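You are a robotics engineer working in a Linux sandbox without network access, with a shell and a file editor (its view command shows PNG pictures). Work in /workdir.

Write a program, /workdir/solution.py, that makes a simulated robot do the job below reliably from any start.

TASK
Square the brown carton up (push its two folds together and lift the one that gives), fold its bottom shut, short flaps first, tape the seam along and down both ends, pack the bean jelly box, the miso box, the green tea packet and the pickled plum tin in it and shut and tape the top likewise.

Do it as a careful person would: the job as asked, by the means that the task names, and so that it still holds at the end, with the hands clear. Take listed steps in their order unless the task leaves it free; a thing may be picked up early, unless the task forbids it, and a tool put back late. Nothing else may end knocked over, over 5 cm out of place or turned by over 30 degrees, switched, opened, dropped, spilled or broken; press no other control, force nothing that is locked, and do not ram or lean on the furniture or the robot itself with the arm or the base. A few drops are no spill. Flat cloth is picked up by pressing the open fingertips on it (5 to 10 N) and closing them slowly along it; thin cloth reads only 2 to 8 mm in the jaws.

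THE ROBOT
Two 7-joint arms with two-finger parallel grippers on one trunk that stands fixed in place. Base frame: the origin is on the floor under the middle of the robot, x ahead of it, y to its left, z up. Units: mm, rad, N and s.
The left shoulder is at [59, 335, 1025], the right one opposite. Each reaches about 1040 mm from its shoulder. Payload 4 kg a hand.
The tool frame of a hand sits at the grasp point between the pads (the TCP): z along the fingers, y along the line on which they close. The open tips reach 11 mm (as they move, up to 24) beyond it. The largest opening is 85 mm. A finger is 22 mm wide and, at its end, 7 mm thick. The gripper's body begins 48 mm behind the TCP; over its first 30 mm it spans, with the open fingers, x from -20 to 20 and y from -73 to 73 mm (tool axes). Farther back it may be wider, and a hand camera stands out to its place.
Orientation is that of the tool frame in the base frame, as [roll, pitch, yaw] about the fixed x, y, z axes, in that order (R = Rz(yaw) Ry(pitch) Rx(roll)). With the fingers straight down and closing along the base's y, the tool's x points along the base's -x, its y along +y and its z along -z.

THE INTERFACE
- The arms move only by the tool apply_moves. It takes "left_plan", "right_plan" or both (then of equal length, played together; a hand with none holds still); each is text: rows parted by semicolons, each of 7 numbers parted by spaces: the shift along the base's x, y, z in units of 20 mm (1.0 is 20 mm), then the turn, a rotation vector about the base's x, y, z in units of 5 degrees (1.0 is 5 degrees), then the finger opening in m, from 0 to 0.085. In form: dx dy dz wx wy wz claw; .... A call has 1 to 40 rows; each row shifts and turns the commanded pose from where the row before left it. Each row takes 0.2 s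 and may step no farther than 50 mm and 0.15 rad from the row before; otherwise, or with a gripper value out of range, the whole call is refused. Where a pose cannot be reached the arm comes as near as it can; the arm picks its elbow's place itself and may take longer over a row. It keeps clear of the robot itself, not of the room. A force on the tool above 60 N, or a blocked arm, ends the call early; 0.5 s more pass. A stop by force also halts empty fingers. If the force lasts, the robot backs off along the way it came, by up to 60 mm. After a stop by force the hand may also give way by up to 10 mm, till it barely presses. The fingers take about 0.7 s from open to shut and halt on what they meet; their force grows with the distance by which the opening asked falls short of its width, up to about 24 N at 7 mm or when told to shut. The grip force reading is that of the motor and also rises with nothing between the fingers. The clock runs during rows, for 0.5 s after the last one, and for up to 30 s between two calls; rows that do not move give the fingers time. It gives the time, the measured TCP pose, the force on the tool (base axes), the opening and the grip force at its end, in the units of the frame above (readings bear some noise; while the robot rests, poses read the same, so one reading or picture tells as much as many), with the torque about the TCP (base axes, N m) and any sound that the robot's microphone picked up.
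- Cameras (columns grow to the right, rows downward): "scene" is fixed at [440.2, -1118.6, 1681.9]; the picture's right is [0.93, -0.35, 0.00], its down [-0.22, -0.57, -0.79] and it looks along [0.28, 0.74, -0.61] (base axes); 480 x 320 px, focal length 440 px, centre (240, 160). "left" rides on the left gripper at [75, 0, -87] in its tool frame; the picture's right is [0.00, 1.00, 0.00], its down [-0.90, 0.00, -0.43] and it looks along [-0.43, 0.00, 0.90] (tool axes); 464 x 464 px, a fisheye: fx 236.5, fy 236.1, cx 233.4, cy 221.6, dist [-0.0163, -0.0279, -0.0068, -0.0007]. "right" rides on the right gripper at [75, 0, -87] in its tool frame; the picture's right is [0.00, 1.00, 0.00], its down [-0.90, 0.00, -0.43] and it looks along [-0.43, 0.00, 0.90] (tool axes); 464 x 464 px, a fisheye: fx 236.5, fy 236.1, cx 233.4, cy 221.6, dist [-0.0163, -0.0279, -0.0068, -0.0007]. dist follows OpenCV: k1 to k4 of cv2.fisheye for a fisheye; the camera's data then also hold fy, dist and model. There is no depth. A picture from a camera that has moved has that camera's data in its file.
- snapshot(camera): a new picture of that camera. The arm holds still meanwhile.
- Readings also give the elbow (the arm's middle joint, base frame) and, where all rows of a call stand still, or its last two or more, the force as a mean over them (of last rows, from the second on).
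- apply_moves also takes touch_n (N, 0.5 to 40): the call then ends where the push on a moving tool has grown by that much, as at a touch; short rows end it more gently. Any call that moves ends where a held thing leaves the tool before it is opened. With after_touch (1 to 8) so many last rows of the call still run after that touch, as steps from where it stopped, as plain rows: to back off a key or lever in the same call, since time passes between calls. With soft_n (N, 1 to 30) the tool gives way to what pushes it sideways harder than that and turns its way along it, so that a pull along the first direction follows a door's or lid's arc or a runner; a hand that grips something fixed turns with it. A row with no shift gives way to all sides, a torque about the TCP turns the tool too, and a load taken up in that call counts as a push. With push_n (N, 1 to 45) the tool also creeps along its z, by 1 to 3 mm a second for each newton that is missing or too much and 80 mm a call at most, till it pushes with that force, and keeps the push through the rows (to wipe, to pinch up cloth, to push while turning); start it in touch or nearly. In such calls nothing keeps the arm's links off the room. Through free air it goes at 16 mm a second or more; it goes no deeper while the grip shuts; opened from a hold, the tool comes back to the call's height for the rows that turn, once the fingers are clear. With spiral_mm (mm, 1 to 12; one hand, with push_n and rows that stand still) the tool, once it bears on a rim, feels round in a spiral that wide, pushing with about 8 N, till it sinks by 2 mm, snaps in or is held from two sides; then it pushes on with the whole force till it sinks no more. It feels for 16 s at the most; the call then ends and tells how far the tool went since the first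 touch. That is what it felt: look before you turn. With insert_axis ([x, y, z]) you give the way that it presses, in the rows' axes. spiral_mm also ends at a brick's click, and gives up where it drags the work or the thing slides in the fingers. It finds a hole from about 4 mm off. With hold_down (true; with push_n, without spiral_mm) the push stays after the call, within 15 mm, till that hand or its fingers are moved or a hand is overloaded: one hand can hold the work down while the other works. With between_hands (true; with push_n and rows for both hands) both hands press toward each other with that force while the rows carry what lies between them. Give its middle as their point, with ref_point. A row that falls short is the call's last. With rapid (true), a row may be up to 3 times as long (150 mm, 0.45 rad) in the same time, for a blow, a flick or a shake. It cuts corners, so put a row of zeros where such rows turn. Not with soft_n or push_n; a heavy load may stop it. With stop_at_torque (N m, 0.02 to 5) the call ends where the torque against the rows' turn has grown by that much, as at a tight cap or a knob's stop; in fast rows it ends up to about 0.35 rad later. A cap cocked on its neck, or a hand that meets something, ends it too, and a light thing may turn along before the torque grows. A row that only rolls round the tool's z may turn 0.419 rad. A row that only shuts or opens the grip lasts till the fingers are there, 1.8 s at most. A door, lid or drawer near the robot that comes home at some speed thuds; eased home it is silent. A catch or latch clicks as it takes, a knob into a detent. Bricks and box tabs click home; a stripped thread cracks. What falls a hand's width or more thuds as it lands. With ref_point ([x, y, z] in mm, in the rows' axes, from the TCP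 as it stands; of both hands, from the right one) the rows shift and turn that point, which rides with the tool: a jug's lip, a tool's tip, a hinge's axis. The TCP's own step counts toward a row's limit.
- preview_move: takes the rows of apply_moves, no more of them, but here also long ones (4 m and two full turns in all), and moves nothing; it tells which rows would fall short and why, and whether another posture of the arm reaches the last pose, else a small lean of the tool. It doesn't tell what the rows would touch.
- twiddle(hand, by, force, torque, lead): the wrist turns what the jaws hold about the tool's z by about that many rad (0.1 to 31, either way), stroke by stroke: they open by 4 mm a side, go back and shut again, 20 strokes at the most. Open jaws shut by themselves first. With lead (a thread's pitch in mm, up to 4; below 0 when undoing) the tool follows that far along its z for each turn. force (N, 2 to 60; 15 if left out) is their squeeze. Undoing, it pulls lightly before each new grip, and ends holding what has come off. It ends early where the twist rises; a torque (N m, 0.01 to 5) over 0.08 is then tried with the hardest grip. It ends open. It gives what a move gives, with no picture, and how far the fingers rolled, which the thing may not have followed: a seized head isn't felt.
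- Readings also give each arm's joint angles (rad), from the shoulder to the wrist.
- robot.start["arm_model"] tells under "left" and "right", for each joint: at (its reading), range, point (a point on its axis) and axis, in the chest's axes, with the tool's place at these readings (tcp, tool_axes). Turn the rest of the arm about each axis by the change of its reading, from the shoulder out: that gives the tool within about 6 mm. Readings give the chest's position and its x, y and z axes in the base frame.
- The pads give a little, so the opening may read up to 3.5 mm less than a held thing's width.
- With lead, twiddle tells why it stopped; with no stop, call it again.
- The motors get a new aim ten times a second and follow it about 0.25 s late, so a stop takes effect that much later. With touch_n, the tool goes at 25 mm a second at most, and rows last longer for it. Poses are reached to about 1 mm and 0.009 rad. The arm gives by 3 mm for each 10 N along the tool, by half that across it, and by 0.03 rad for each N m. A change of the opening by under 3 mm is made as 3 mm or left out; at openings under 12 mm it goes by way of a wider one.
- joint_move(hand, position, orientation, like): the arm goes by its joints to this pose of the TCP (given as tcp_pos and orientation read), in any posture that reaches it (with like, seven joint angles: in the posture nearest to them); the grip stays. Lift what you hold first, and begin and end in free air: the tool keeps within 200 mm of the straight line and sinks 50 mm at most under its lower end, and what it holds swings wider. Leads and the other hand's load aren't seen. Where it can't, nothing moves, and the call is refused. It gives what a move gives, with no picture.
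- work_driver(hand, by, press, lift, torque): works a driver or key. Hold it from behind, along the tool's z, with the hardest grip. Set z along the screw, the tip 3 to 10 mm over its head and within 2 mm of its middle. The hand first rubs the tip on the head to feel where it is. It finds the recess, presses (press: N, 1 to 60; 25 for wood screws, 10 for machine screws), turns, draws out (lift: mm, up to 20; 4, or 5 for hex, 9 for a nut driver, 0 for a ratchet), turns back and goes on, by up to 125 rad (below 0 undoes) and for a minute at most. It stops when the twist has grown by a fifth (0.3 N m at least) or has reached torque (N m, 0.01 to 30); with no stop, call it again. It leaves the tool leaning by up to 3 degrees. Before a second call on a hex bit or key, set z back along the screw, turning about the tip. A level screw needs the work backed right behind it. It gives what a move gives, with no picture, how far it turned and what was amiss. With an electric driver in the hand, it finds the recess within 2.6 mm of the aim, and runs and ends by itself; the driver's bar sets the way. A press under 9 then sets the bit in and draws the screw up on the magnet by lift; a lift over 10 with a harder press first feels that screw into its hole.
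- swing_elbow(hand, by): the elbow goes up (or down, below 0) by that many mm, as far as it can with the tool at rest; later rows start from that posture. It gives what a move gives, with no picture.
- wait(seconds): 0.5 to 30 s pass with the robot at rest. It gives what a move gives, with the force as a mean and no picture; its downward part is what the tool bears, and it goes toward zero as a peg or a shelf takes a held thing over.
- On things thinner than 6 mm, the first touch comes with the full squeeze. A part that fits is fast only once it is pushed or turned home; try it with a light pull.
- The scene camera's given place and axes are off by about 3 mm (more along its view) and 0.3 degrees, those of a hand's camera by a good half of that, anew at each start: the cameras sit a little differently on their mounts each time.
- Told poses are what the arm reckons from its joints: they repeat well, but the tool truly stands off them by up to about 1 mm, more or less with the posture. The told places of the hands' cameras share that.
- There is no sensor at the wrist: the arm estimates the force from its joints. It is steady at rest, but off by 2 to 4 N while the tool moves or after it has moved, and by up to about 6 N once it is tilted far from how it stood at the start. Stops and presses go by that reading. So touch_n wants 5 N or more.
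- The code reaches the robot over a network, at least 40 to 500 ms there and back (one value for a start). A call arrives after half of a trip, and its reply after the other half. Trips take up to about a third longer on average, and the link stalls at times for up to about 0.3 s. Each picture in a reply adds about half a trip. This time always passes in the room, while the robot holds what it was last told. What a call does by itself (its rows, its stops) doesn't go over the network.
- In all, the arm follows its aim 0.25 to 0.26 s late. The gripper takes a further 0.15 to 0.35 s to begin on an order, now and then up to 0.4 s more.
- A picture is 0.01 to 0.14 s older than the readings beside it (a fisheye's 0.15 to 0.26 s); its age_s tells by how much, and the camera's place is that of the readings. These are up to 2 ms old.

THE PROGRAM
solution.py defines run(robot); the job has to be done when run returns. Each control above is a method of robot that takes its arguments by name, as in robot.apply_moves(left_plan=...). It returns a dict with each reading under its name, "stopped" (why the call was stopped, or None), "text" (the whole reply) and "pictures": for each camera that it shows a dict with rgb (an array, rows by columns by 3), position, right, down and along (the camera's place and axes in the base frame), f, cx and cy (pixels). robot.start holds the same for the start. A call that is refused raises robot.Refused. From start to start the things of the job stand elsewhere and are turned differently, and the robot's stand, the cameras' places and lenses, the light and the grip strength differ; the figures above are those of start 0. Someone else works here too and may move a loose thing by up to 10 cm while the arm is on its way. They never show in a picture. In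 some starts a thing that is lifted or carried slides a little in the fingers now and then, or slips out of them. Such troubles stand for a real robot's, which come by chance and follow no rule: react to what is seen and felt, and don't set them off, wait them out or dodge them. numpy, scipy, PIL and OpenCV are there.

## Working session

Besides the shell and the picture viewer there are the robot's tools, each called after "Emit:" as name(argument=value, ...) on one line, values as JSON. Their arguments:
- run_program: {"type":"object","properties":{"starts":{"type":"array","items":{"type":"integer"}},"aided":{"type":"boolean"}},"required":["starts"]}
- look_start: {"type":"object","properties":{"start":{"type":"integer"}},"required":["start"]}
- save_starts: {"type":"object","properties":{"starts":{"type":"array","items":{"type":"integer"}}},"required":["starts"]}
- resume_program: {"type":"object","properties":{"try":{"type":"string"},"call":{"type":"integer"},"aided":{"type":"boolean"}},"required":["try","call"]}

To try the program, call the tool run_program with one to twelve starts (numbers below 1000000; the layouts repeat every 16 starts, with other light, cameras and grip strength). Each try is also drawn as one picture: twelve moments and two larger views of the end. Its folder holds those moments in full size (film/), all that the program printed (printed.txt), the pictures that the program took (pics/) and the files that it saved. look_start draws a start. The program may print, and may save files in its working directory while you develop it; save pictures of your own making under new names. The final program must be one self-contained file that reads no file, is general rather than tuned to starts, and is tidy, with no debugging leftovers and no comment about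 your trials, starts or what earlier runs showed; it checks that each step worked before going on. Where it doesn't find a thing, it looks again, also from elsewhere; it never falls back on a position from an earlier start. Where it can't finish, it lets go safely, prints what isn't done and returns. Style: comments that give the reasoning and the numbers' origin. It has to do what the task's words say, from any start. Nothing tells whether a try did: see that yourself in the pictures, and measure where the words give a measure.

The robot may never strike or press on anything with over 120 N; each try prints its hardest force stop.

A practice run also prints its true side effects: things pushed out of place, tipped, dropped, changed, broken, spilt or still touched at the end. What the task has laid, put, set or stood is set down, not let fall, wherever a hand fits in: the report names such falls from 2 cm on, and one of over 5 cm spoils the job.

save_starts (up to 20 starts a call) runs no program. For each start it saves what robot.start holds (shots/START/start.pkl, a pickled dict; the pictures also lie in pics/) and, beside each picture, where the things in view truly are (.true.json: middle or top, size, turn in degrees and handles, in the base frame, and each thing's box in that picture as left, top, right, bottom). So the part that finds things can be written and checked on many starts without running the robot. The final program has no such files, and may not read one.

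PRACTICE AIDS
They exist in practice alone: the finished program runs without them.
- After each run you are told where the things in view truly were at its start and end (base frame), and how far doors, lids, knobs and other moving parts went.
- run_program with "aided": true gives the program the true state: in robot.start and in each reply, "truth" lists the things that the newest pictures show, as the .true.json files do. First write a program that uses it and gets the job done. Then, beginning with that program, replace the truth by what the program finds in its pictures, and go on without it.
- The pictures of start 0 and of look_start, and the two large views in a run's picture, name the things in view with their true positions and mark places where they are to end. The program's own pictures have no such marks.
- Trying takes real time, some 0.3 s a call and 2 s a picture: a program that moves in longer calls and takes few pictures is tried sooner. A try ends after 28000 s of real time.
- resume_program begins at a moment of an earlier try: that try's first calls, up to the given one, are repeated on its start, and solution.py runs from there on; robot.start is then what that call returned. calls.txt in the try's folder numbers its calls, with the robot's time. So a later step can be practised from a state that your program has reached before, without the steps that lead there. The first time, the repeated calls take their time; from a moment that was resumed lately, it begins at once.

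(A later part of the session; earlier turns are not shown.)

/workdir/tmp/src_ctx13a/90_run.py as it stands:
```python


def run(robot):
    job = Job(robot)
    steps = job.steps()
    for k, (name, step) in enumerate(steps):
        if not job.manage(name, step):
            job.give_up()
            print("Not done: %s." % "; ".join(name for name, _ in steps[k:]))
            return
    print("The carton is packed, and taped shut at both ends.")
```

View /workdir/tmp/m.png

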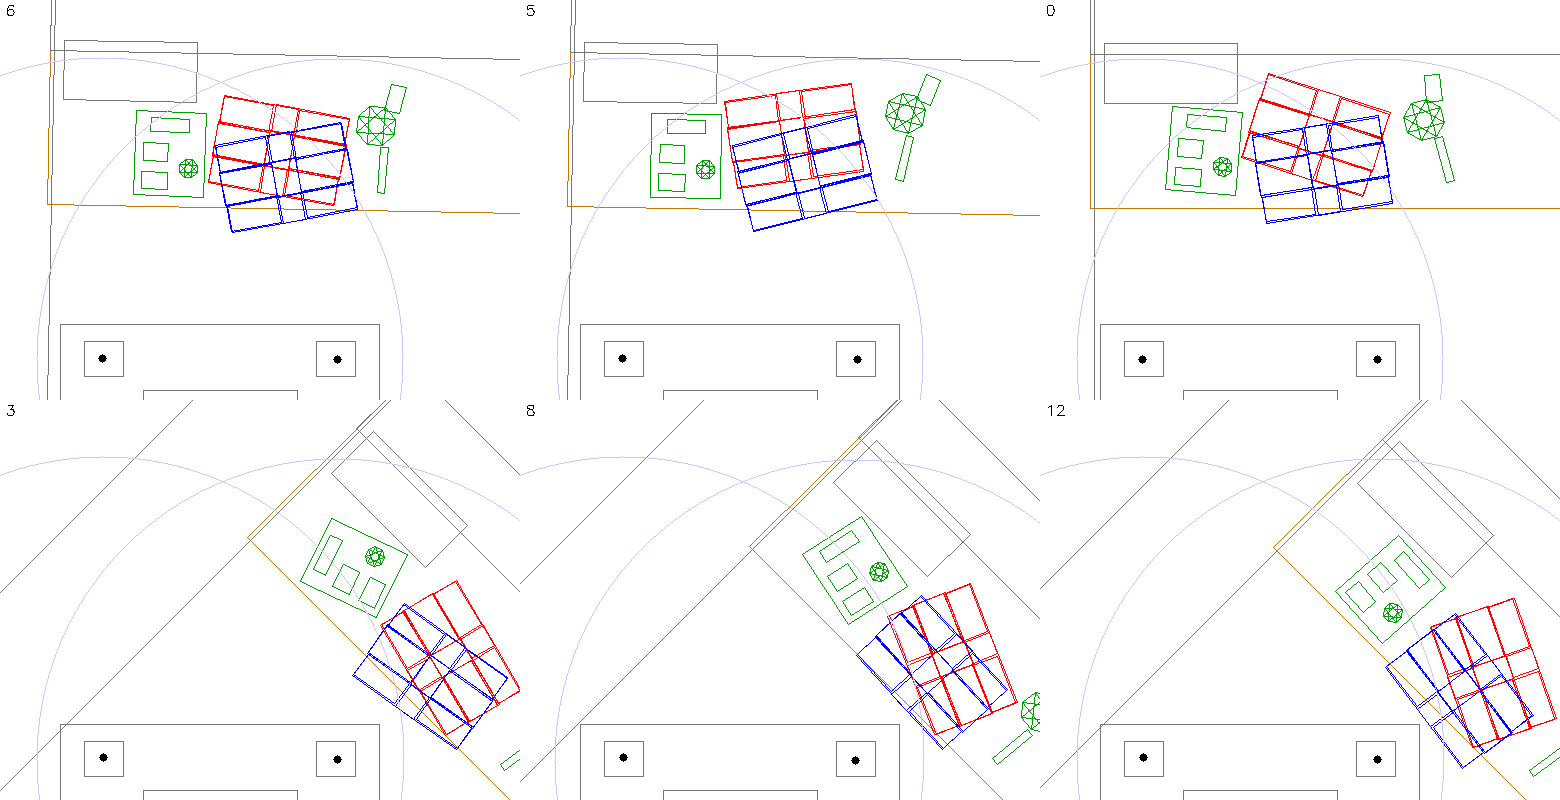

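```bash
cd /workdir; wc -l src/*.py; cat tmp/mock6.txt | head -60
```

```text
   147 src/10_geometry.py
   186 src/20_body.py
   185 src/30_things.py
   238 src/40_planner.py
   156 src/50_motion.py
   254 src/60_vision.py
   457 src/70_plans.py
   741 src/80_job.py
    11 src/90_run.py
  2375 total
== 0 find the things  call 0  t=0
== 1 choose where to work  call 0  t=0
   spot [ 610. -140.  740.] -45.0
== 2 square the carton  call 0  t=0
 PLAN FAIL square the carton ['-0.10>-0.12>-0.10>0.01>0.07', '-0.48>-0.24>-0.24>-0.18', '-0.49>-0.49>-0.49>-0.42']
      why: 0.07 l crack9 [ 7  4 -4] s29 ; 0.20 l ease raise20[-0.1  1.5 -1.2  0.8  0.5  1.   3. ] ; 0.90 l reach start0
      why: -0.18 l crack9 [-7 -4 -4] s29
      why: -0.42 l crack9 [-7 -4 -4] s29 ; 0.68 l reach start0 ; 0.70 r ease raise18[-1.   1.4 -1.4  1.6  0.7  0.8  2.7]
 PLAN FAIL slide the carton ['-1.11>-1.11>-1.11']
      why: -1.11 r still push7 link7
FAILED 2 square the carton call 1 NoWay('no way to slide the carton') 
```

```bash
cd /workdir; grep -n "^def \|^class \|    def " src/70_plans.py src/80_job.py src/90_run.py src/40_planner.py
```

```text
src/70_plans.py:10:def plan_look(plan, bot, hand, target, solids, gap, away=(380, 480), azimuth=None, lean=(20, 55)):
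src/70_plans.py:22:def plan_slide(plan, hand, carton, goal, around):
src/70_plans.py:50:def plan_squaring(plan, carton, slide, around):
src/70_plans.py:63:    def state(skew):
src/70_plans.py:78:    def stop(skew, press=0):
src/70_plans.py:86:    def lift(skew, press=0):
src/70_plans.py:122:def plan_quarter_turn(plan, carton, axis, sense, driver, yaw, spot, around):
src/70_plans.py:145:    def hands(state, t, press=0, clear=0, lift=0):
src/70_plans.py:161:def over_edge(out, tilt, lean, roll):
src/70_plans.py:166:def plan_drag(plan, walls, carton, goal, around):
src/70_plans.py:176:    def add(stage, t, back=0, rise=0, press=0):
src/70_plans.py:195:def on_edge(carton, wall, angle, shift, tilt, tool):
src/70_plans.py:213:def plan_crease(plan, hand, carton, wall, deepest, around):
src/70_plans.py:223:    def push(angle):
src/70_plans.py:239:def plan_span(plan, hand, carton, wall, around, waiting):
src/70_plans.py:250:    def add(stage, state, rises=(0, 0), shift=0, press=0):
src/70_plans.py:269:def plan_long_flap(plan, hand, carton, around, short=None, later=None):
src/70_plans.py:286:    def push(angle):
src/70_plans.py:330:def gun_grip(slant=60, spot=-48):
src/70_plans.py:338:def at_gun(gun, grip, gap):
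src/70_plans.py:342:def plan_gun(plan, gun, grip, solids, gap=50):
src/70_plans.py:354:def plan_gun_slide(plan, gun, goal, solids):
src/70_plans.py:371:def plan_tape(plan, carton, grip, holding, solids):
src/70_plans.py:389:    def add(stage, point, normal, lean, press=0.0, off=0.0, **left):
src/70_plans.py:422:def plan_pack(plan, hand, thing, spare, carton, foot, solids_at_tray, solids):
src/80_job.py:7:class Scene:
src/80_job.py:10:    def __init__(self, robot):
src/80_job.py:20:    def contents(self, carton=None):
src/80_job.py:24:    def around(self, carton=None, without=()):
src/80_job.py:32:    def nearest(self, point):
src/80_job.py:36:    def view(self, hand):
src/80_job.py:40:    def look_at(self, hand, target, turned=0):
src/80_job.py:47:    def stand_back(self, hand):
src/80_job.py:53:    def hiding(self, name):
src/80_job.py:58:    def search(self, guesses, views, reach=120, swing=30):
src/80_job.py:77:    def review(self, views, but):
src/80_job.py:87:    def survey(self):
src/80_job.py:108:    def see_carton(self, *rivals):
src/80_job.py:123:    def see_flaps(self, walls, searched=False):
src/80_job.py:138:    def see_thing(self, name, hand):
src/80_job.py:144:    def note_packed(self, thing):
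src/80_job.py:149:    def find_fallen(self, name, hand):
src/80_job.py:163:    def hold_gun(self, grip):
src/80_job.py:169:    def see_grip(self):
src/80_job.py:174:        def gun(held):
src/80_job.py:191:class Job(Scene):
src/80_job.py:192:    def __init__(self, robot):
src/80_job.py:198:    def prepare(self, what, plans, name="carton", hand=None):
src/80_job.py:200:        def unmoved():
src/80_job.py:215:    def check_squeeze(self, leftward, least, most):
src/80_job.py:220:    def check_there(self, hand, slack):
src/80_job.py:224:    def check_gap(self, hand, width):
src/80_job.py:227:    def take(self, plan, stage, name, hand, width):
src/80_job.py:237:    def choose_spot(self):
src/80_job.py:263:    def handier(self):
src/80_job.py:270:        def at(t, along, far):
src/80_job.py:288:    def squarings(self):
src/80_job.py:295:    def slide_carton(self):
src/80_job.py:305:    def lift_fold(self, higher):
src/80_job.py:331:    def square(self):
src/80_job.py:348:    def quarter_turn(self, index, end):
src/80_job.py:350:        def plans():
src/80_job.py:368:    def stand(self, end):
src/80_job.py:377:    def put_in_place(self):
src/80_job.py:379:        def plans():
src/80_job.py:415:    def deepest(self, wall):
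src/80_job.py:422:    def crease(self):
src/80_job.py:451:    def fold_long(self, plan, hand):
src/80_job.py:459:    def fold_three(self):
src/80_job.py:478:    def reseat(self, hand):
src/80_job.py:489:    def fold_last(self):
src/80_job.py:505:    def slide_gun(self, goal):
src/80_job.py:515:    def take_gun(self):
src/80_job.py:517:        def excess():
src/80_job.py:521:        def nearer():
src/80_job.py:539:    def roll(self, plan, stage, into, extra, bounds, give=4.8):
src/80_job.py:551:    def roll_end(self, plan, stage, into):
src/80_job.py:559:    def check_tape(self, since, rips):
src/80_job.py:564:    def lay_tape(self, plan):
src/80_job.py:585:    def tape(self):
src/80_job.py:607:    def put_gun_back(self):
src/80_job.py:635:    def finish_seam(self):
src/80_job.py:640:    def slide_gun_home(self):
src/80_job.py:644:    def foot(self, name):
src/80_job.py:650:        def stacked(ends):
src/80_job.py:667:    def pack(self, name):
src/80_job.py:701:    def recover(self):
src/80_job.py:708:    def manage(self, name, step):
src/80_job.py:721:    def give_up(self):
src/80_job.py:723:        def let_go(hand):
src/80_job.py:731:    def steps(self):
src/80_job.py:732:        def seal(end):
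src/90_run.py:3:def run(robot):
src/40_planner.py:10:def fittest(score):
src/40_planner.py:15:class Plan:
src/40_planner.py:22:    def __init__(self, fill, arguments, random, count, parent=None, spread=0.0):
src/40_planner.py:32:    def some(self, low, high):
src/40_planner.py:40:    def any(self, *choices):
src/40_planner.py:43:    def add(self, stage, solids, **poses):
src/40_planner.py:57:    def poses(self, *stages):
src/40_planner.py:62:    def follow(self, planned, seen):
src/40_planner.py:67:    def outcome(self):
src/40_planner.py:71:    def placed(self, arm, hand, k, which):
src/40_planner.py:76:    def shortlist(self, arm, hand, now, still):
src/40_planner.py:78:        def room(k, centres, radius, wanted):
src/40_planner.py:129:    def choose(self, bot):
src/40_planner.py:139:        def body(hand, entry):
src/40_planner.py:144:        def apart(a, b):
src/40_planner.py:163:def best_plan(bot, what, options, enough=GOOD):
src/40_planner.py:180:def plan_aside(plan, hand, pose, solids, other):
src/40_planner.py:187:def find_route(arm, start, goal, gap, solids, other, seed):
src/40_planner.py:189:    def clearance(q):
src/40_planner.py:211:    def advance(a, b):
```

```bash
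cd /workdir; sed -n 1,121p src/70_plans.py
```

```text
# ---------------------------------------------------------------------------------------
# The ways of doing each step. around(carton) gives all the blocks with the carton like that.
# ---------------------------------------------------------------------------------------

CAMERA, SIGHT = np.array([75.0, 0.0, -87.0]), vec(-sind(10), 0, cosd(10))    # in the tool frame


def plan_look(plan, bot, hand, target, solids, gap, away=(380, 480), azimuth=None, lean=(20, 55)):
    """A pose from which the hand's camera sees a point, by default from the hand's own side.

    The fingers hide the picture's lower part, so the target is put 15 degrees above its middle.
    """
    if azimuth is None:
        home = bearing(bot.arms[hand].shoulder - target)
        azimuth = sorted((home, home - SIDE[hand] * 70))
    tool, away = aim(plan.some(*azimuth), plan.some(*lean), plan.some(-180, 180)), plan.some(*away)
    plan.add("look", solids, **{hand: Pose(target - tool @ SIGHT * col(away) - tool @ CAMERA, tool, gap)})


def plan_slide(plan, hand, carton, goal, around):
    """Two open tips push the flat carton's far edge till it lies at goal.

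    They straddle the line on which the table's friction acts. That passes the carton's middle
    by the square of its mean radius (120 mm), times the turn (in rad) for each mm of the way.
    """
    gap = 80
    along, _, far = carton.axes.T
    way, yaw = goal.centre - carton.centre, wrap(bearing(goal.axes[:, 2]) - bearing(far))
    mean = turn(Z, yaw / 2) @ carton.axes
    aside = 120 ** 2 * np.radians(yaw) / norm(way) + (HIGH / 2 + FLAP) * (way @ mean[:, 0]) / (way @ mean[:, 2])
    tool = turn(along, plan.some(-30, 30)) @ frame(-Z, along * col(plan.any(-1, 1)))
    pose = touch(level(carton.centre + far * (HIGH / 2 + FLAP) + along * np.clip(aside, -125, 125)), tool, gap, -far)
    pose = pose + Z * col(TABLE + 1.5 + touch(0 * Z, tool, gap, -Z).place[:, 2] - pose.place[:, 2])
    pose = pose + far * col(np.maximum(0, 9 * dot(tool[..., 2], far)))      # leaning over it, they meet its upper layer first
    plan.cost = {hand: np.abs(dot(tool[..., 2], far)) / 3}
    plan.add("start", around(carton), **{hand: pose + far * 15 + Z * 110})
    plan.add("hover", around(carton), **{hand: pose + far * 15 + Z * 30})
    plan.add("down", around(carton), **{hand: pose + far * 15})
    for t in np.linspace(0, 1, 5):
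        state = carton.turned(turn(Z, yaw * t), carton.centre + way * t)
        end = pose.carried(turn(Z, yaw * t), carton.centre, state.centre)
        plan.add("push", around(state), **{hand: end})
    plan.result = goal
    plan.add("leave", around(goal), **{hand: end + goal.axes[:, 2] * 12})
    plan.add("leave", around(goal), **{hand: end + goal.axes[:, 2] * 12 + Z * 130})


def plan_squaring(plan, carton, slide, around):
    """The left hand backs the left fold, the right hand pushes the right fold and lifts it.

    Flat, the right fold's hinge lies 5.4 mm above the left one's, and this is the push's only
    lever: so the left tips bear as low as they can, and a right tip's edge just above that hinge.
    The creases spring back by 49 degrees, so the carton is taken past square to its limit of 135.
    Meanwhile it slides to the right by slide mm, as it then leans out over the left fold.
    """
    gap = 36
    along, _, far = carton.axes.T
    rising = lambda skew: Z * sind(skew) - along * cosd(skew)
    floor = lambda skew: carton.wall(0)[0] - along * np.interp(skew, (25, 75), (0, slide))

    def state(skew):
        return carton.but(skew=skew, centre=floor(skew) + rising(skew) * WIDE / 2)

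    tilt = {h: plan.some(-58, 58) for h in HANDS}
    spot = {h: far * col(plan.some(-32, 32)) for h in HANDS}
    roll = plan.any(0, 90, 180, 270)
    left = turn(along, tilt["left"]) @ frame(-Z, along) @ turn(Z, roll)
    # The left fingers lean away from the fold as far as they can with their leading edge at its hinge's height. Once
    # that edge has got a hold they lean much more, lifting the fold a little: else the upper layer would bear on their face.
    early = np.degrees(CARD / np.where(roll % 180, TIP_WIDTH, 2 * TIP_THICK))
    finger, biting, later = plan.any(-1, 1), plan.some(26, 36), plan.some(20, 45)
    right = turn(along, tilt["right"]) @ frame(-Z, -along * col(finger))
    beside = plan.some(5, 10)   # how far from the fold the left tips go down; the tray may be near
    plan.cost = {h: np.abs(tilt[h]) / 250 + norm(spot[h]) / 300 + ((36 - biting) / 80 + (10 - beside) / 30) * (h == "left") for h in HANDS}

    def stop(skew, press=0):
        more = (biting - early) * np.interp(skew, (2, 9, 20, 32), (0, 1, 1, 0)) + (later - early) * np.interp(skew, (40, 60), (0, 1))
        tool = turn(far, -early - more) @ left
        pose = touch(floor(skew) + along * LONG / 2 + spot["left"], tool, 0, -along)
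        rise = TABLE + (0.3 if skew < 30 else 2) + touch(0 * Z, tool, 0, -Z).place[:, 2] - pose.place[:, 2]
        face = (CARD - rise * cosd(skew)) / sind(skew) if skew > 50 else 0
        return (pose + Z * col(rise) + along * col(face)).pressing(-along * press)

    def lift(skew, press=0):
        # From 45 degrees on, the outer finger slips down the wall till the inner one bears on the top.
        tool = turn(far, np.interp(skew, (40, 45, 90, 135), (15, 50, 45, 22.5))) @ right
        point = floor(skew) - along * LONG / 2 + spot["right"]
        if skew <= 40:
            point, into = point + rising(skew) * WIDE + Z * 0.7, along
        else:
            into = along * sind(skew) + Z * cosd(skew)
            point = point + rising(skew) * (WIDE - np.interp(skew, (45, 90, 135), (10, 22.3, 18.2))) - into * CARD
        way = along if skew < 80 else -rising(skew)
        return touch(point, tool, gap, into, finger).pressing(way * press)

    flat = around(carton)
    for stage, height in (("start", 110), ("hover", 30), ("down", 8), ("low", 0)):
        plan.add(stage, flat, left=stop(2) + along * col(beside) + Z * height, right=lift(2) - along * 10 + Z * height)
    plan.add("squeeze", flat, left=stop(2, 14), right=lift(2, 14))
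    for stage, steps in (("crack", ((4, 14), (6, 14), (9, 14), (12, 14), (16, 13), (20, 12), (25, 10), (32, 8), (40, 6))),
                         ("raise", ((45, 3), (52, 2), (60, 2), (68, 2), (76, 2)))):
        for skew, press in steps:
            plan.add(stage, around(state(skew)), left=stop(skew, press), right=lift(skew, press))
    for skew, press in ((84, 3), (91, 9), (97, 15)):
        plan.add("raise", around(state(skew)), left=stop(skew), right=lift(skew, press))
    # Pressed down by its corner, the carton stays put without the left hand.
    away = stop(97).back(60) + along * 25 + Z * 30
    plan.add("let go", around(state(97)), left=away)
    plan.add("let go", around(state(97)), left=away + Z * 130)
    for skew, press in ((105, 12), (115, 8), (125, 6), (135, 6)):
        plan.add("beyond", around(state(skew)), right=lift(skew, press))
    plan.add("beyond", around(state(135)), right=lift(135).pressing(-rising(135) * 6 + rising(225) * 8))
    for skew in (135, 125, 115, 105, 95, 88):
        plan.add("back", around(state(skew)), right=lift(skew, 4))
    plan.result = state(90)
    plan.add("leave", around(plan.result), right=lift(88).back(45))
    plan.add("leave", around(plan.result), right=lift(88).back(90) + Z * 50)
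```

```bash
cd /workdir; sed -n 1,414p src/80_job.py
```

```text
# ---------------------------------------------------------------------------------------
# Knowing where things are
# ---------------------------------------------------------------------------------------

class Scene:
    """Where everything is thought to be, and the looking that keeps that true."""

    def __init__(self, robot):
        self.bot = Bot(robot)
        self.greys = dict.fromkeys(HANDS, GREY)
        self.room = self.carton = None
        self.things = {}    # by name, what lies about
        self.packed = {}    # by name, what is in the carton, in the carton's own frame
        self.grip = None    # while the right hand has the gun: the tool's place and axes in the gun's frame
        self.busy = set()   # the hands that hold flaps down
        self.taken = None   # the name of what has been picked up and not yet put down, and the hand

    def contents(self, carton=None):
        carton = carton or self.carton
        return [thing.turned(carton.axes, carton.centre + carton.axes @ thing.centre) for thing in self.packed.values()]

    def around(self, carton=None, without=()):
        """Everything that can be bumped into. Things that are to stay untouched count larger, by what they may be off."""
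        carton = carton or self.carton
        unexplored = self.room.table + np.r_[70 * Z, np.zeros(12)]
        return np.vstack([self.room.table, self.room.rest, carton.solids() if carton else unexplored]
                         + [thing.solids() for thing in self.contents(carton)]
                         + [thing.solids(9 if name == TRAY else 4) for name, thing in self.things.items() if name not in without])

    def nearest(self, point):
        """The hands, the one with the shorter way to a point first."""
        return sorted(HANDS, key=lambda h: norm(self.bot.arms[h].shoulder - point))

    def view(self, hand):
        self.bot.call("snapshot", camera=hand)
        return View(self.bot.last["pictures"][hand], np.vstack([self.bot.balls(h, False) for h in HANDS]), self.greys[hand])

    def look_at(self, hand, target, turned=0):
        """Takes a hand to where it sees a point from as high above as it can."""
        bot, solids = self.bot, self.around()
        home = bearing(bot.arms[hand].shoulder - target) + turned
        looks = ((plan_look, bot, hand, target, solids, bot.told[hand].gap, (300, 420), (home - 50, home + 50), (0, lean)) for lean in (20, 45, 65))
        bot.begin(best_plan(bot, "look", looks), solids)

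    def stand_back(self, hand):
        """Takes a hand out of the other one's way, to where it sees the carton."""
        solids = self.around()
        look = (plan_look, self.bot, hand, self.carton.centre, solids, self.bot.told[hand].gap)
        self.bot.begin(best_plan(self.bot, "stand back", [look]), solids)

    def hiding(self, name):
        """The blocks that may hide a thing."""
        others = [self.carton, *self.contents(), *self.things.values()]
        return np.vstack([NOTHING] + [thing.solids() for thing in others if thing and thing.name not in (name, TRAY)])

    def search(self, guesses, views, reach=120, swing=30):
        """Finds a thing near one of some guesses; where these views don't show it, free hands look again from elsewhere.

        Gives the thing, and whether the hands could stay where they were.
        """
        name, centre = guesses[0].name, guesses[0].centre
        hands = [h for h in self.nearest(centre) if h not in self.busy | self.bot.carrying]
        for again, turned in enumerate((0, 60, -60, 0, 120, None)):
            thing, fit = find(views, guesses, self.hiding(name), reach + 40 * again, min(swing + 30 * again, 180), self.bot.random)
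            # It takes less to show that a thing is where it was.
            if fit.convincing(0.33 if near(thing, guesses[0]) else 0.44 - 0.015 * again):
                return thing, not again
            if turned is None or not hands:
                raise Trouble("I could not find the " + name)
            hand = hands[again // 3 % len(hands)]
            with contextlib.suppress(NoWay):
                self.look_at(hand, centre, turned)
            views = [self.view(hand)]

    def review(self, views, but):
        """Looks at whatever else lies near the hands. Tells whether all of it is still where it was, within what plans allow."""
        still = True
        for name, thing in self.things.items():
            if name not in (but, *(self.taken or ())) and min(distance(self.bot.place(h), thing.solids()) for h in HANDS) < 170:
                seen, fit = find(views, [thing], self.hiding(name), 110, 30, self.bot.random)
                if fit.convincing(0.55):
                    self.things[name], still = seen, still and near(seen, thing, 14, 180 if name == TIN else 10)
        return still

    def survey(self):
        """The tray is looked for on the table's left third, the carton on its middle and the gun on its right."""
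        room = self.room = find_room([View(picture) for picture in self.bot.robot.start["pictures"].values()])
        at = lambda left, depth=180: room.corner + room.deep * col(depth) + room.leftward * col(left)
        for hand, left in zip(HANDS, (-330, -950)):
            self.look_at(hand, at(left))
        views, random = [], self.bot.random
        for hand in HANDS:
            view = self.view(hand)
            self.greys[hand] = view.grey(at(random.uniform(-1350, -20, 3000), random.uniform(30, 400, 3000)))
            views.append(view.against(self.greys[hand]))
        # Flat cartons lie with their bottom flaps toward the packer.
        flat = Carton(at(-650), np.column_stack([room.leftward, Z, room.deep]), 2).resting()
        carton = self.search([flat], views, 250, 50)[0]
        for name, left, swing in ((GUN, -950, 90), (TRAY, -330, 90)):
            self.things[name] = self.search([Thing(name, at(left), turn(Z, room.yaw)).resting()], views, 250, swing)[0]
        for name in GOODS:
            guess = Thing(name, self.things[TRAY].centre, self.things[TRAY].axes).resting(TABLE + TRAY_FLOOR)
            self.things[name] = self.search([guess], views, 120, 90)[0]
        self.carton = carton

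    def see_carton(self, *rivals):
        """Looks where the carton is, or whether one of these rival states is nearer the truth.

        Tells whether the hands, and the things beside them, have stayed where they were.
        """
        views = [self.view(h) for h in HANDS]
        if not self.busy:
            self.carton, stayed = self.search([self.carton, *rivals], views)
            return stayed and self.review(views, "carton")
        # Held down, it can't have gone far; and the hands that hold it may see next to nothing of it.
        carton, fit = find(views, [self.carton], NOTHING, 10, 4, self.bot.random)
        if fit.convincing() and near(carton, self.carton, 40, 15):
            self.carton = carton
        return True

    def see_flaps(self, walls, searched=False):
        """Measures how far some upper flaps are folded."""
        views = [self.view(h) for h in HANDS]
        for wall in walls:
            state = lambda n: self.carton.folded(wall, n[3]).moved(n * (1, 1, 1, 0))
            fits = [Fit(views, lambda n: state(n).looks(), Carton.colours, (0, 0, 0, angle), (5, 5, 3, 7), NOTHING, self.bot.random)
                    for angle in range(0, 91, 10)]
            # Without clear evidence to the contrary, the flap is where it should be.
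            best = max(fits, key=lambda f: f.worth - min(abs(f.numbers[3] - self.carton.flaps[1, wall]) / 4, 5))
            if best.convincing():
                self.carton = state(best.numbers)
            elif not searched:      # the whole carton may have slid
                self.see_carton(self.carton.folded(walls, 10))
                return self.see_flaps(walls, True)

    def see_thing(self, name, hand):
        """The same for any other thing."""
        views = [self.view(hand)]
        self.things[name], stayed = self.search([self.things[name]], views, swing=45)
        return stayed and self.review(views, name)

    def note_packed(self, thing):
        axes = self.carton.axes
        self.packed[thing.name], self.taken = thing.turned(axes.T, (thing.centre - self.carton.centre) @ axes), None
        del self.things[thing.name]

    def find_fallen(self, name, hand):
        """What has slipped out of a hand may lie on any side: on the table, on the tray, or in the carton."""
        carton, below = self.carton, self.bot.place(hand)
        sides = [np.eye(3), turn(X, 90), turn(X, -90) if name == GUN else turn(Y, 90), turn(X, 180)][:3 + (name in (GUN, TIN))]
        self.things.pop(name, None)
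        if name != GUN and (np.abs((below - carton.centre) @ carton.axes)[:2] < (LONG / 2, WIDE / 2)).all():
            guesses = [Thing(name, below, side).resting(carton.centre[2] - HIGH / 2 + SUNK) for side in sides]
            self.things[name], fit = find([self.view(h) for h in HANDS], guesses, self.hiding(name), 80, 180, self.bot.random)
            return self.note_packed(self.things[name])
        with contextlib.suppress(NoWay):
            self.look_at(hand, level(below, TABLE))
        guesses = [Thing(name, below, side).resting(TABLE + TRAY_FLOOR / 2 * (name != GUN)) for side in sides]
        self.things[name] = self.search(guesses, [self.view(hand)], 200, 180)[0]

    def hold_gun(self, grip):
        """Notes how the right hand holds the gun, or (None) that it doesn't."""
        self.grip = grip
        self.bot.arms["right"].load = (np.zeros((0, 5)) if grip is None
                                       else np.hstack([(GUN_BALLS[:, :3] - grip[0]) @ grip[1], GUN_BALLS[:, 3:]]))

    def see_grip(self):
        """Between the pads the gun can slide two ways and pivot. Tells whether its roller is still where it was."""
        place, tool, grip, view = self.bot.place("right"), self.bot.tool("right"), self.grip, self.view("right")
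        slid = lambda n: (grip[0] + vec(n[0], 0, n[1]), turn(Y, n[2]) @ grip[1])

        def gun(held):
            return Thing(GUN, place - tool @ held[1].T @ held[0], tool @ held[1].T)

        fits = [Fit([view], lambda n: gun(slid(n)).looks(), gun(grip).colours, (along, 0, pivot), (5, 5, 4), NOTHING, self.bot.random)
                for pivot in range(-32, 33, 8) for along in (-20, 0, 20)]
        best = max(fits, key=lambda f: f.worth - norm(f.numbers) / 4)
        if best.support < 0.45:
            raise Trouble("the tape gun is not in the hand as it should be")
        self.hold_gun(slid(best.numbers))
        roller = [held.centre + held.axes @ ROLLER for held in (gun(grip), gun(self.grip))]
        return norm(roller[1] - roller[0]) < 5


# ---------------------------------------------------------------------------------------
# The job
# ---------------------------------------------------------------------------------------

class Job(Scene):
    def __init__(self, robot):
        super().__init__(robot)
        self.spot = self.seam = None        # where the carton is worked on, and its seam's bearing
        self.folds, self.holding = {}, None     # each hand's plan for its long flap; the left hand's pose on both
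        self.gun_home = self.gun_taken = None   # where the gun belongs, if it was slid nearer, and where it was picked up

    def prepare(self, what, plans, name="carton", hand=None):
        """Plans a step and goes to its start. There, and again just above a thing, it looks whether that has been moved."""
        def unmoved():
            stayed = self.see_thing(name, hand) if hand else self.see_carton()
            return stayed and plan.follow(planned, self.things.get(name, self.carton))

        for _ in range(5):
            planned, plan = self.things.get(name, self.carton), best_plan(self.bot, what, plans())
            self.bot.begin(plan, self.around())
            if unmoved():
                if "hover" not in plan.stages:
                    return plan
                self.bot.play(plan, "hover")
                if unmoved():
                    return plan
        raise Trouble("the %s kept moving" % name)

    def check_squeeze(self, leftward, least, most):
        """Whether something between the hands holds them apart, by so many mm more than they were told."""
        bot = self.bot
        return least < sum(SIDE[h] * (bot.place(h) - bot.told[h].place) @ leftward for h in HANDS) < most

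    def check_there(self, hand, slack):
        """Whether nothing keeps a hand more than slack mm from where it was told to be."""
        return norm(self.bot.place(hand) - self.bot.told[hand].place) < slack

    def check_gap(self, hand, width):
        return -4.5 < self.bot.gap(hand) - width < 3

    def take(self, plan, stage, name, hand, width):
        """Goes down round a thing, feeling for anything in the way, and grips it."""
        bot = self.bot
        if not bot.play(plan, stage, step=8, touch_n=9):
            bot.grip(**{hand: 0})
            self.taken = name, hand
            if self.check_gap(hand, width):
                return
        raise Trouble("the fingers did not get hold of the " + name)

    def choose_spot(self):
        """Where the standing carton is worked on, and which way its seam runs.

        It has to stand on the table, clear of tray and gun, within both arms' reach; and the right
        wrist's straight way of 510 mm while taping has to stay in the ring that the wrist can reach.
        The left arm must get past the right shoulder to where its wrist is as it folds its long flap.
        """
        room, arms = self.room, self.bot.arms
        depth, left, seam = (a.ravel() for a in np.meshgrid(np.arange(100, 260, 10), np.arange(-1300, -200, 10), np.arange(-60, 21, 3)))
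        centre = room.corner + room.deep * col(depth) + room.leftward * col(left)
        far, across = heading(seam), heading(seam + 90)
        outline = centre[:, None] + np.stack([far * a * LONG / 2 + across * b * WIDE / 2
                                              for a in (-1, 0, 1) for b in (-1, 0, 1)], 1)
        wrist = [centre + far * a - across * 268 + Z * z - arms["right"].shoulder
                 for a, z in ((170, 480), (-200, 480), (-390, 290))]
        handle = centre[:, None] - far[:, None] * col([280, 330, 380]) + Z * 250
        span = {h: norm(level(centre - arms[h].shoulder)) for h in HANDS}
        passing = np.cross(arms["right"].shoulder - arms["left"].shoulder, unit(level(centre + across * 205 - arms["left"].shoulder)))[:, 2]
        scores = np.array([(room.depth(outline).min(1) + 35) / 20, (distance(outline, self.things[TRAY].solids()).min(1) - 15) / 35,
                           (distance(outline + Z * 30, self.things[GUN].solids()).min(1) - 30) / 50, (distance(handle, room.rest).min(1) - 20) / 30,
                           (REACH[1] - norm(wrist[0])) / 40, (np.minimum(norm(wrist[1]), norm(wrist[2])) - REACH[0]) / 42,
                           (passing - 290) / 22])
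        merit = (np.minimum(scores.min(0), 1) - np.maximum(span["left"], span["right"] - 80) / 300
                 - np.maximum(span["left"] - 560, 0) * (span["left"] < span["right"] - 150) / 1500 - np.abs(seam + 30) / 300)
        self.spot, self.seam = centre[merit.argmax()], float(seam[merit.argmax()])

    def handier(self):
        """Where a push on its far edge can take the flat carton so that its folds are nearer to the arms and have room."""
        carton, room = self.carton, self.room
        length, yaw, slip = (a.ravel() for a in np.meshgrid(np.arange(40, 170, 10), np.arange(-36, 37, 3), np.arange(-15, 16, 5)))
        start = bearing(carton.axes[:, 2])
        way = -heading(start + yaw / 2 + slip) * col(length)

        def at(t, along, far):
            return carton.centre + way * t + heading(start + yaw * t + 90) * along + heading(start + yaw * t) * far

        half = (LONG + WIDE) / 2
        sides = lambda t: np.stack([at(t, a, f) for a in (-half, half) for f in np.linspace(-1, 1, 9) * (HIGH / 2 + FLAP)], 1)
        beside = np.vstack([self.things[TRAY].solids(), self.things[GUN].solids()])
        gaps = [distance(sides(t), beside).min(1) for t in (0.3, 0.6, 1)]
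        folds = {h: at(1, half * SIDE[h], 0) for h in HANDS}
        # An arm that leans by 30 degrees reaches 860 mm over the table; a turn takes 3 mm of way for each degree.
        scores = ([(930 - norm(level(folds[h] - self.bot.arms[h].shoulder))) / 70 for h in HANDS]
                  + [(room.depth(folds[h]) - 45) / 8 for h in HANDS]
                  + [(distance(folds[h], beside) - 20) / 40 for h in HANDS]
                  + [gaps[0] / 10, gaps[1] / 15, gaps[2] / 28, np.where(3 * np.abs(yaw) > length, -9, 9)])
        best = (np.minimum(1, np.min(scores, 0)) - length / 800 - np.abs(yaw) / 300 - np.abs(slip) / 150).argmax()
        if room.depth(carton.centre + way[best]) < 45:
            raise NoWay("the hands can't get at both folds")
        return carton.turned(turn(Z, yaw[best]), carton.centre + way[best])

    def squarings(self):
        # Leaning over at 135 degrees, the left wall must pass above the tray and what is on it.
        carton = self.carton
        fold = carton.wall(0)[0] + carton.axes[:, 0] * LONG / 2
        free = distance(fold + carton.axes[:, 2] * col(np.linspace(-127, 127, 9)), self.things[TRAY].solids()).min()
        return ((plan_squaring, carton, slide, self.around) for slide in np.clip(np.array([75, 120, 45]) - free, 0, 110))

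    def slide_carton(self):
        bot, hand = self.bot, self.nearest(self.carton.centre)[0]
        self.stand_back(OTHER[hand])
        plan = self.prepare("slide the carton", lambda: [(plan_slide, hand, self.carton, self.handier(), self.around)])
        bot.play(plan, "down")
        bot.play(plan, "push", step=6, angle=0.03)
        bot.play(plan, "leave")
        self.carton = plan.outcome()
        self.see_carton()

    def lift_fold(self, higher):
        """Pushes the flat carton's folds together and lifts the one that gives, with the right tips so many mm higher than usual."""
        bot = self.bot
        plan, leftward = self.prepare("square the carton", self.squarings), self.carton.axes[:, 0]
        bot.play(plan, "down")
        bot.play(plan, "low", step=4)
        if not all(self.check_there(h, 4) for h in HANDS):
            bot.retreat()
            raise NoWay("something lies beside the carton's folds")
        # Heights count to a millimetre here, so the arms' own small misses are made up for.
        shift = {h: Z * (bot.told[h].place[2] - bot.place(h)[2] + higher * (h == "right")) for h in HANDS}
        # A carton that is lifted without opening stays 22 mm longer than one that has opened to 40 degrees.
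        for stage, least, most in (("squeeze", 8, 40), ("crack", 3, 22)):
            bot.play(plan, stage, shift=shift, step=3)
            if not self.check_squeeze(leftward, least, most):
                bot.retreat()
                return
        bot.play(plan, "raise", step=7, angle=0.06)
        bot.play(plan, "let go", step=25)
        bot.play(plan, "beyond", step=8)
        bot.call("wait", seconds=15)    # card creeps: the creases take their set only after some seconds
        bot.play(plan, "back", step=8)
        bot.play(plan, "leave")
        flat, self.carton = self.carton, plan.outcome().but(skew=88).resting()
        self.see_carton(flat)

    def square(self):
        """A tip that is too high passes over the fold, one that is too low gives it no lever: so other heights are tried.

        Where the hands can't get at both folds, the carton is first slid toward the table's edge.
        """
        heights = [0, -1.3, 1.3, -2.6, 0]
        for _ in range(8):
            if self.carton.skew > 70 or not heights:
                break
            try:
                self.lift_fold(heights[0])
                del heights[0]
            except NoWay:
                self.slide_carton()
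        if self.carton.skew < 70:
            raise Trouble("the carton's fold did not give")

    def quarter_turn(self, index, end):
        """Turns the carton about one of its axes (by index) toward having its end (+1 or -1) up."""
        def plans():
            carton = self.carton
            axis = carton.axes[:, index] * np.sign(carton.axes[:, index] @ heading(self.room.yaw / 2 + 90))
            senses = [s for s in (1, -1) if (turn(axis, 90 * s) @ carton.axes[:, 2])[2] * end > -0.5]
            wanted = wrap(self.seam + 90 * index - bearing(axis), 180)
            for yaw, spot in ((np.clip(wanted, -25, 25), self.spot), (0, carton.centre)):
                for driver, sense in itertools.product(self.nearest(carton.centre), senses):
                    yield (plan_quarter_turn, carton, axis, sense, driver, yaw, spot, self.around)

        plan = self.prepare("turn the carton", plans)
        self.bot.play(plan, "near")
        self.bot.play(plan, "take", step=5)
        self.bot.play(plan, "turn", step=12, angle=0.07)
        self.bot.play(plan, "set", step=5)
        self.bot.play(plan, "leave")
        unturned, self.carton = self.carton, plan.outcome()
        self.see_carton(unturned.but(centre=level(self.carton.centre, unturned.centre[2])))

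    def stand(self, end):
        """Turns the carton till its end (+1 or -1, in its present frame) is up."""
        for _ in range(5):
            upright = self.carton.axes[2]
            if upright[2] * end > 0.7:
                return
            self.quarter_turn(0 if abs(upright[1]) > 0.7 else 1, end)
        raise Trouble("the carton would not turn")

    def put_in_place(self):
        """Draws the standing carton to the spot, its seam the right way; and sets it square, unless tape does that."""
        def plans():
            carton = self.carton
            upright = [i for i in range(4) if carton.flaps[1, i] < 15]
            for yaw in sorted((self.seam, self.seam + 180), key=lambda a: abs(wrap(a - bearing(carton.axes[:, 0])))):
                goal = carton.turned(turn(Z, yaw - bearing(carton.axes[:, 0])), level(self.spot, carton.centre[2]))
                for wall in sorted(upright, key=lambda i: norm(carton.wall(i)[0] - bot.arms[hand].shoulder) + 100 * (i % 2)):
                    walls = {hand: wall, OTHER[hand]: (wall + 2) % 4} if both else {hand: wall}
                    yield plan_drag, walls, carton, goal.but(skew=90) if both else goal, self.around

        bot, leeway = self.bot, 2.2 + 2 * (self.carton.flaps[1, [1, 3]].min() > 45)     # from 5 degrees on, short flaps bind
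        for attempt in range(5):
            self.carton = self.carton.facing(self.seam)
            off, turned = norm(level(self.carton.centre - self.spot)), abs(bearing(self.carton.axes[:, 0]) - self.seam)
            askew = self.carton.flaps[0].min() < 45 and abs(self.carton.skew - 90) > leeway + attempt / 4
            if off < 14 and turned < 4 and not askew:
                return
            both = askew and off < 40 and turned < 12
            hand = self.nearest(self.spot)[1 if both else 0]
            if not both:
                self.stand_back(OTHER[hand])
            try:
                plan = self.prepare("move the carton", plans)
            except NoWay:
                if not both:
                    raise
                leeway = np.inf     # only one hand reaches an upright flap: the flaps will have to square it as they go in
                continue
            bot.play(plan, "near", step=12)
            bot.grip(**dict.fromkeys(plan.ways, 0))
            bot.play(plan, "drag", "set", gap=0, step=12, angle=0.07)
            bot.grip(**dict.fromkeys(plan.ways, 26))
            bot.play(plan, "leave")
            self.carton = plan.outcome()
            self.see_carton()
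        raise Trouble("the carton would not go to its place")
```

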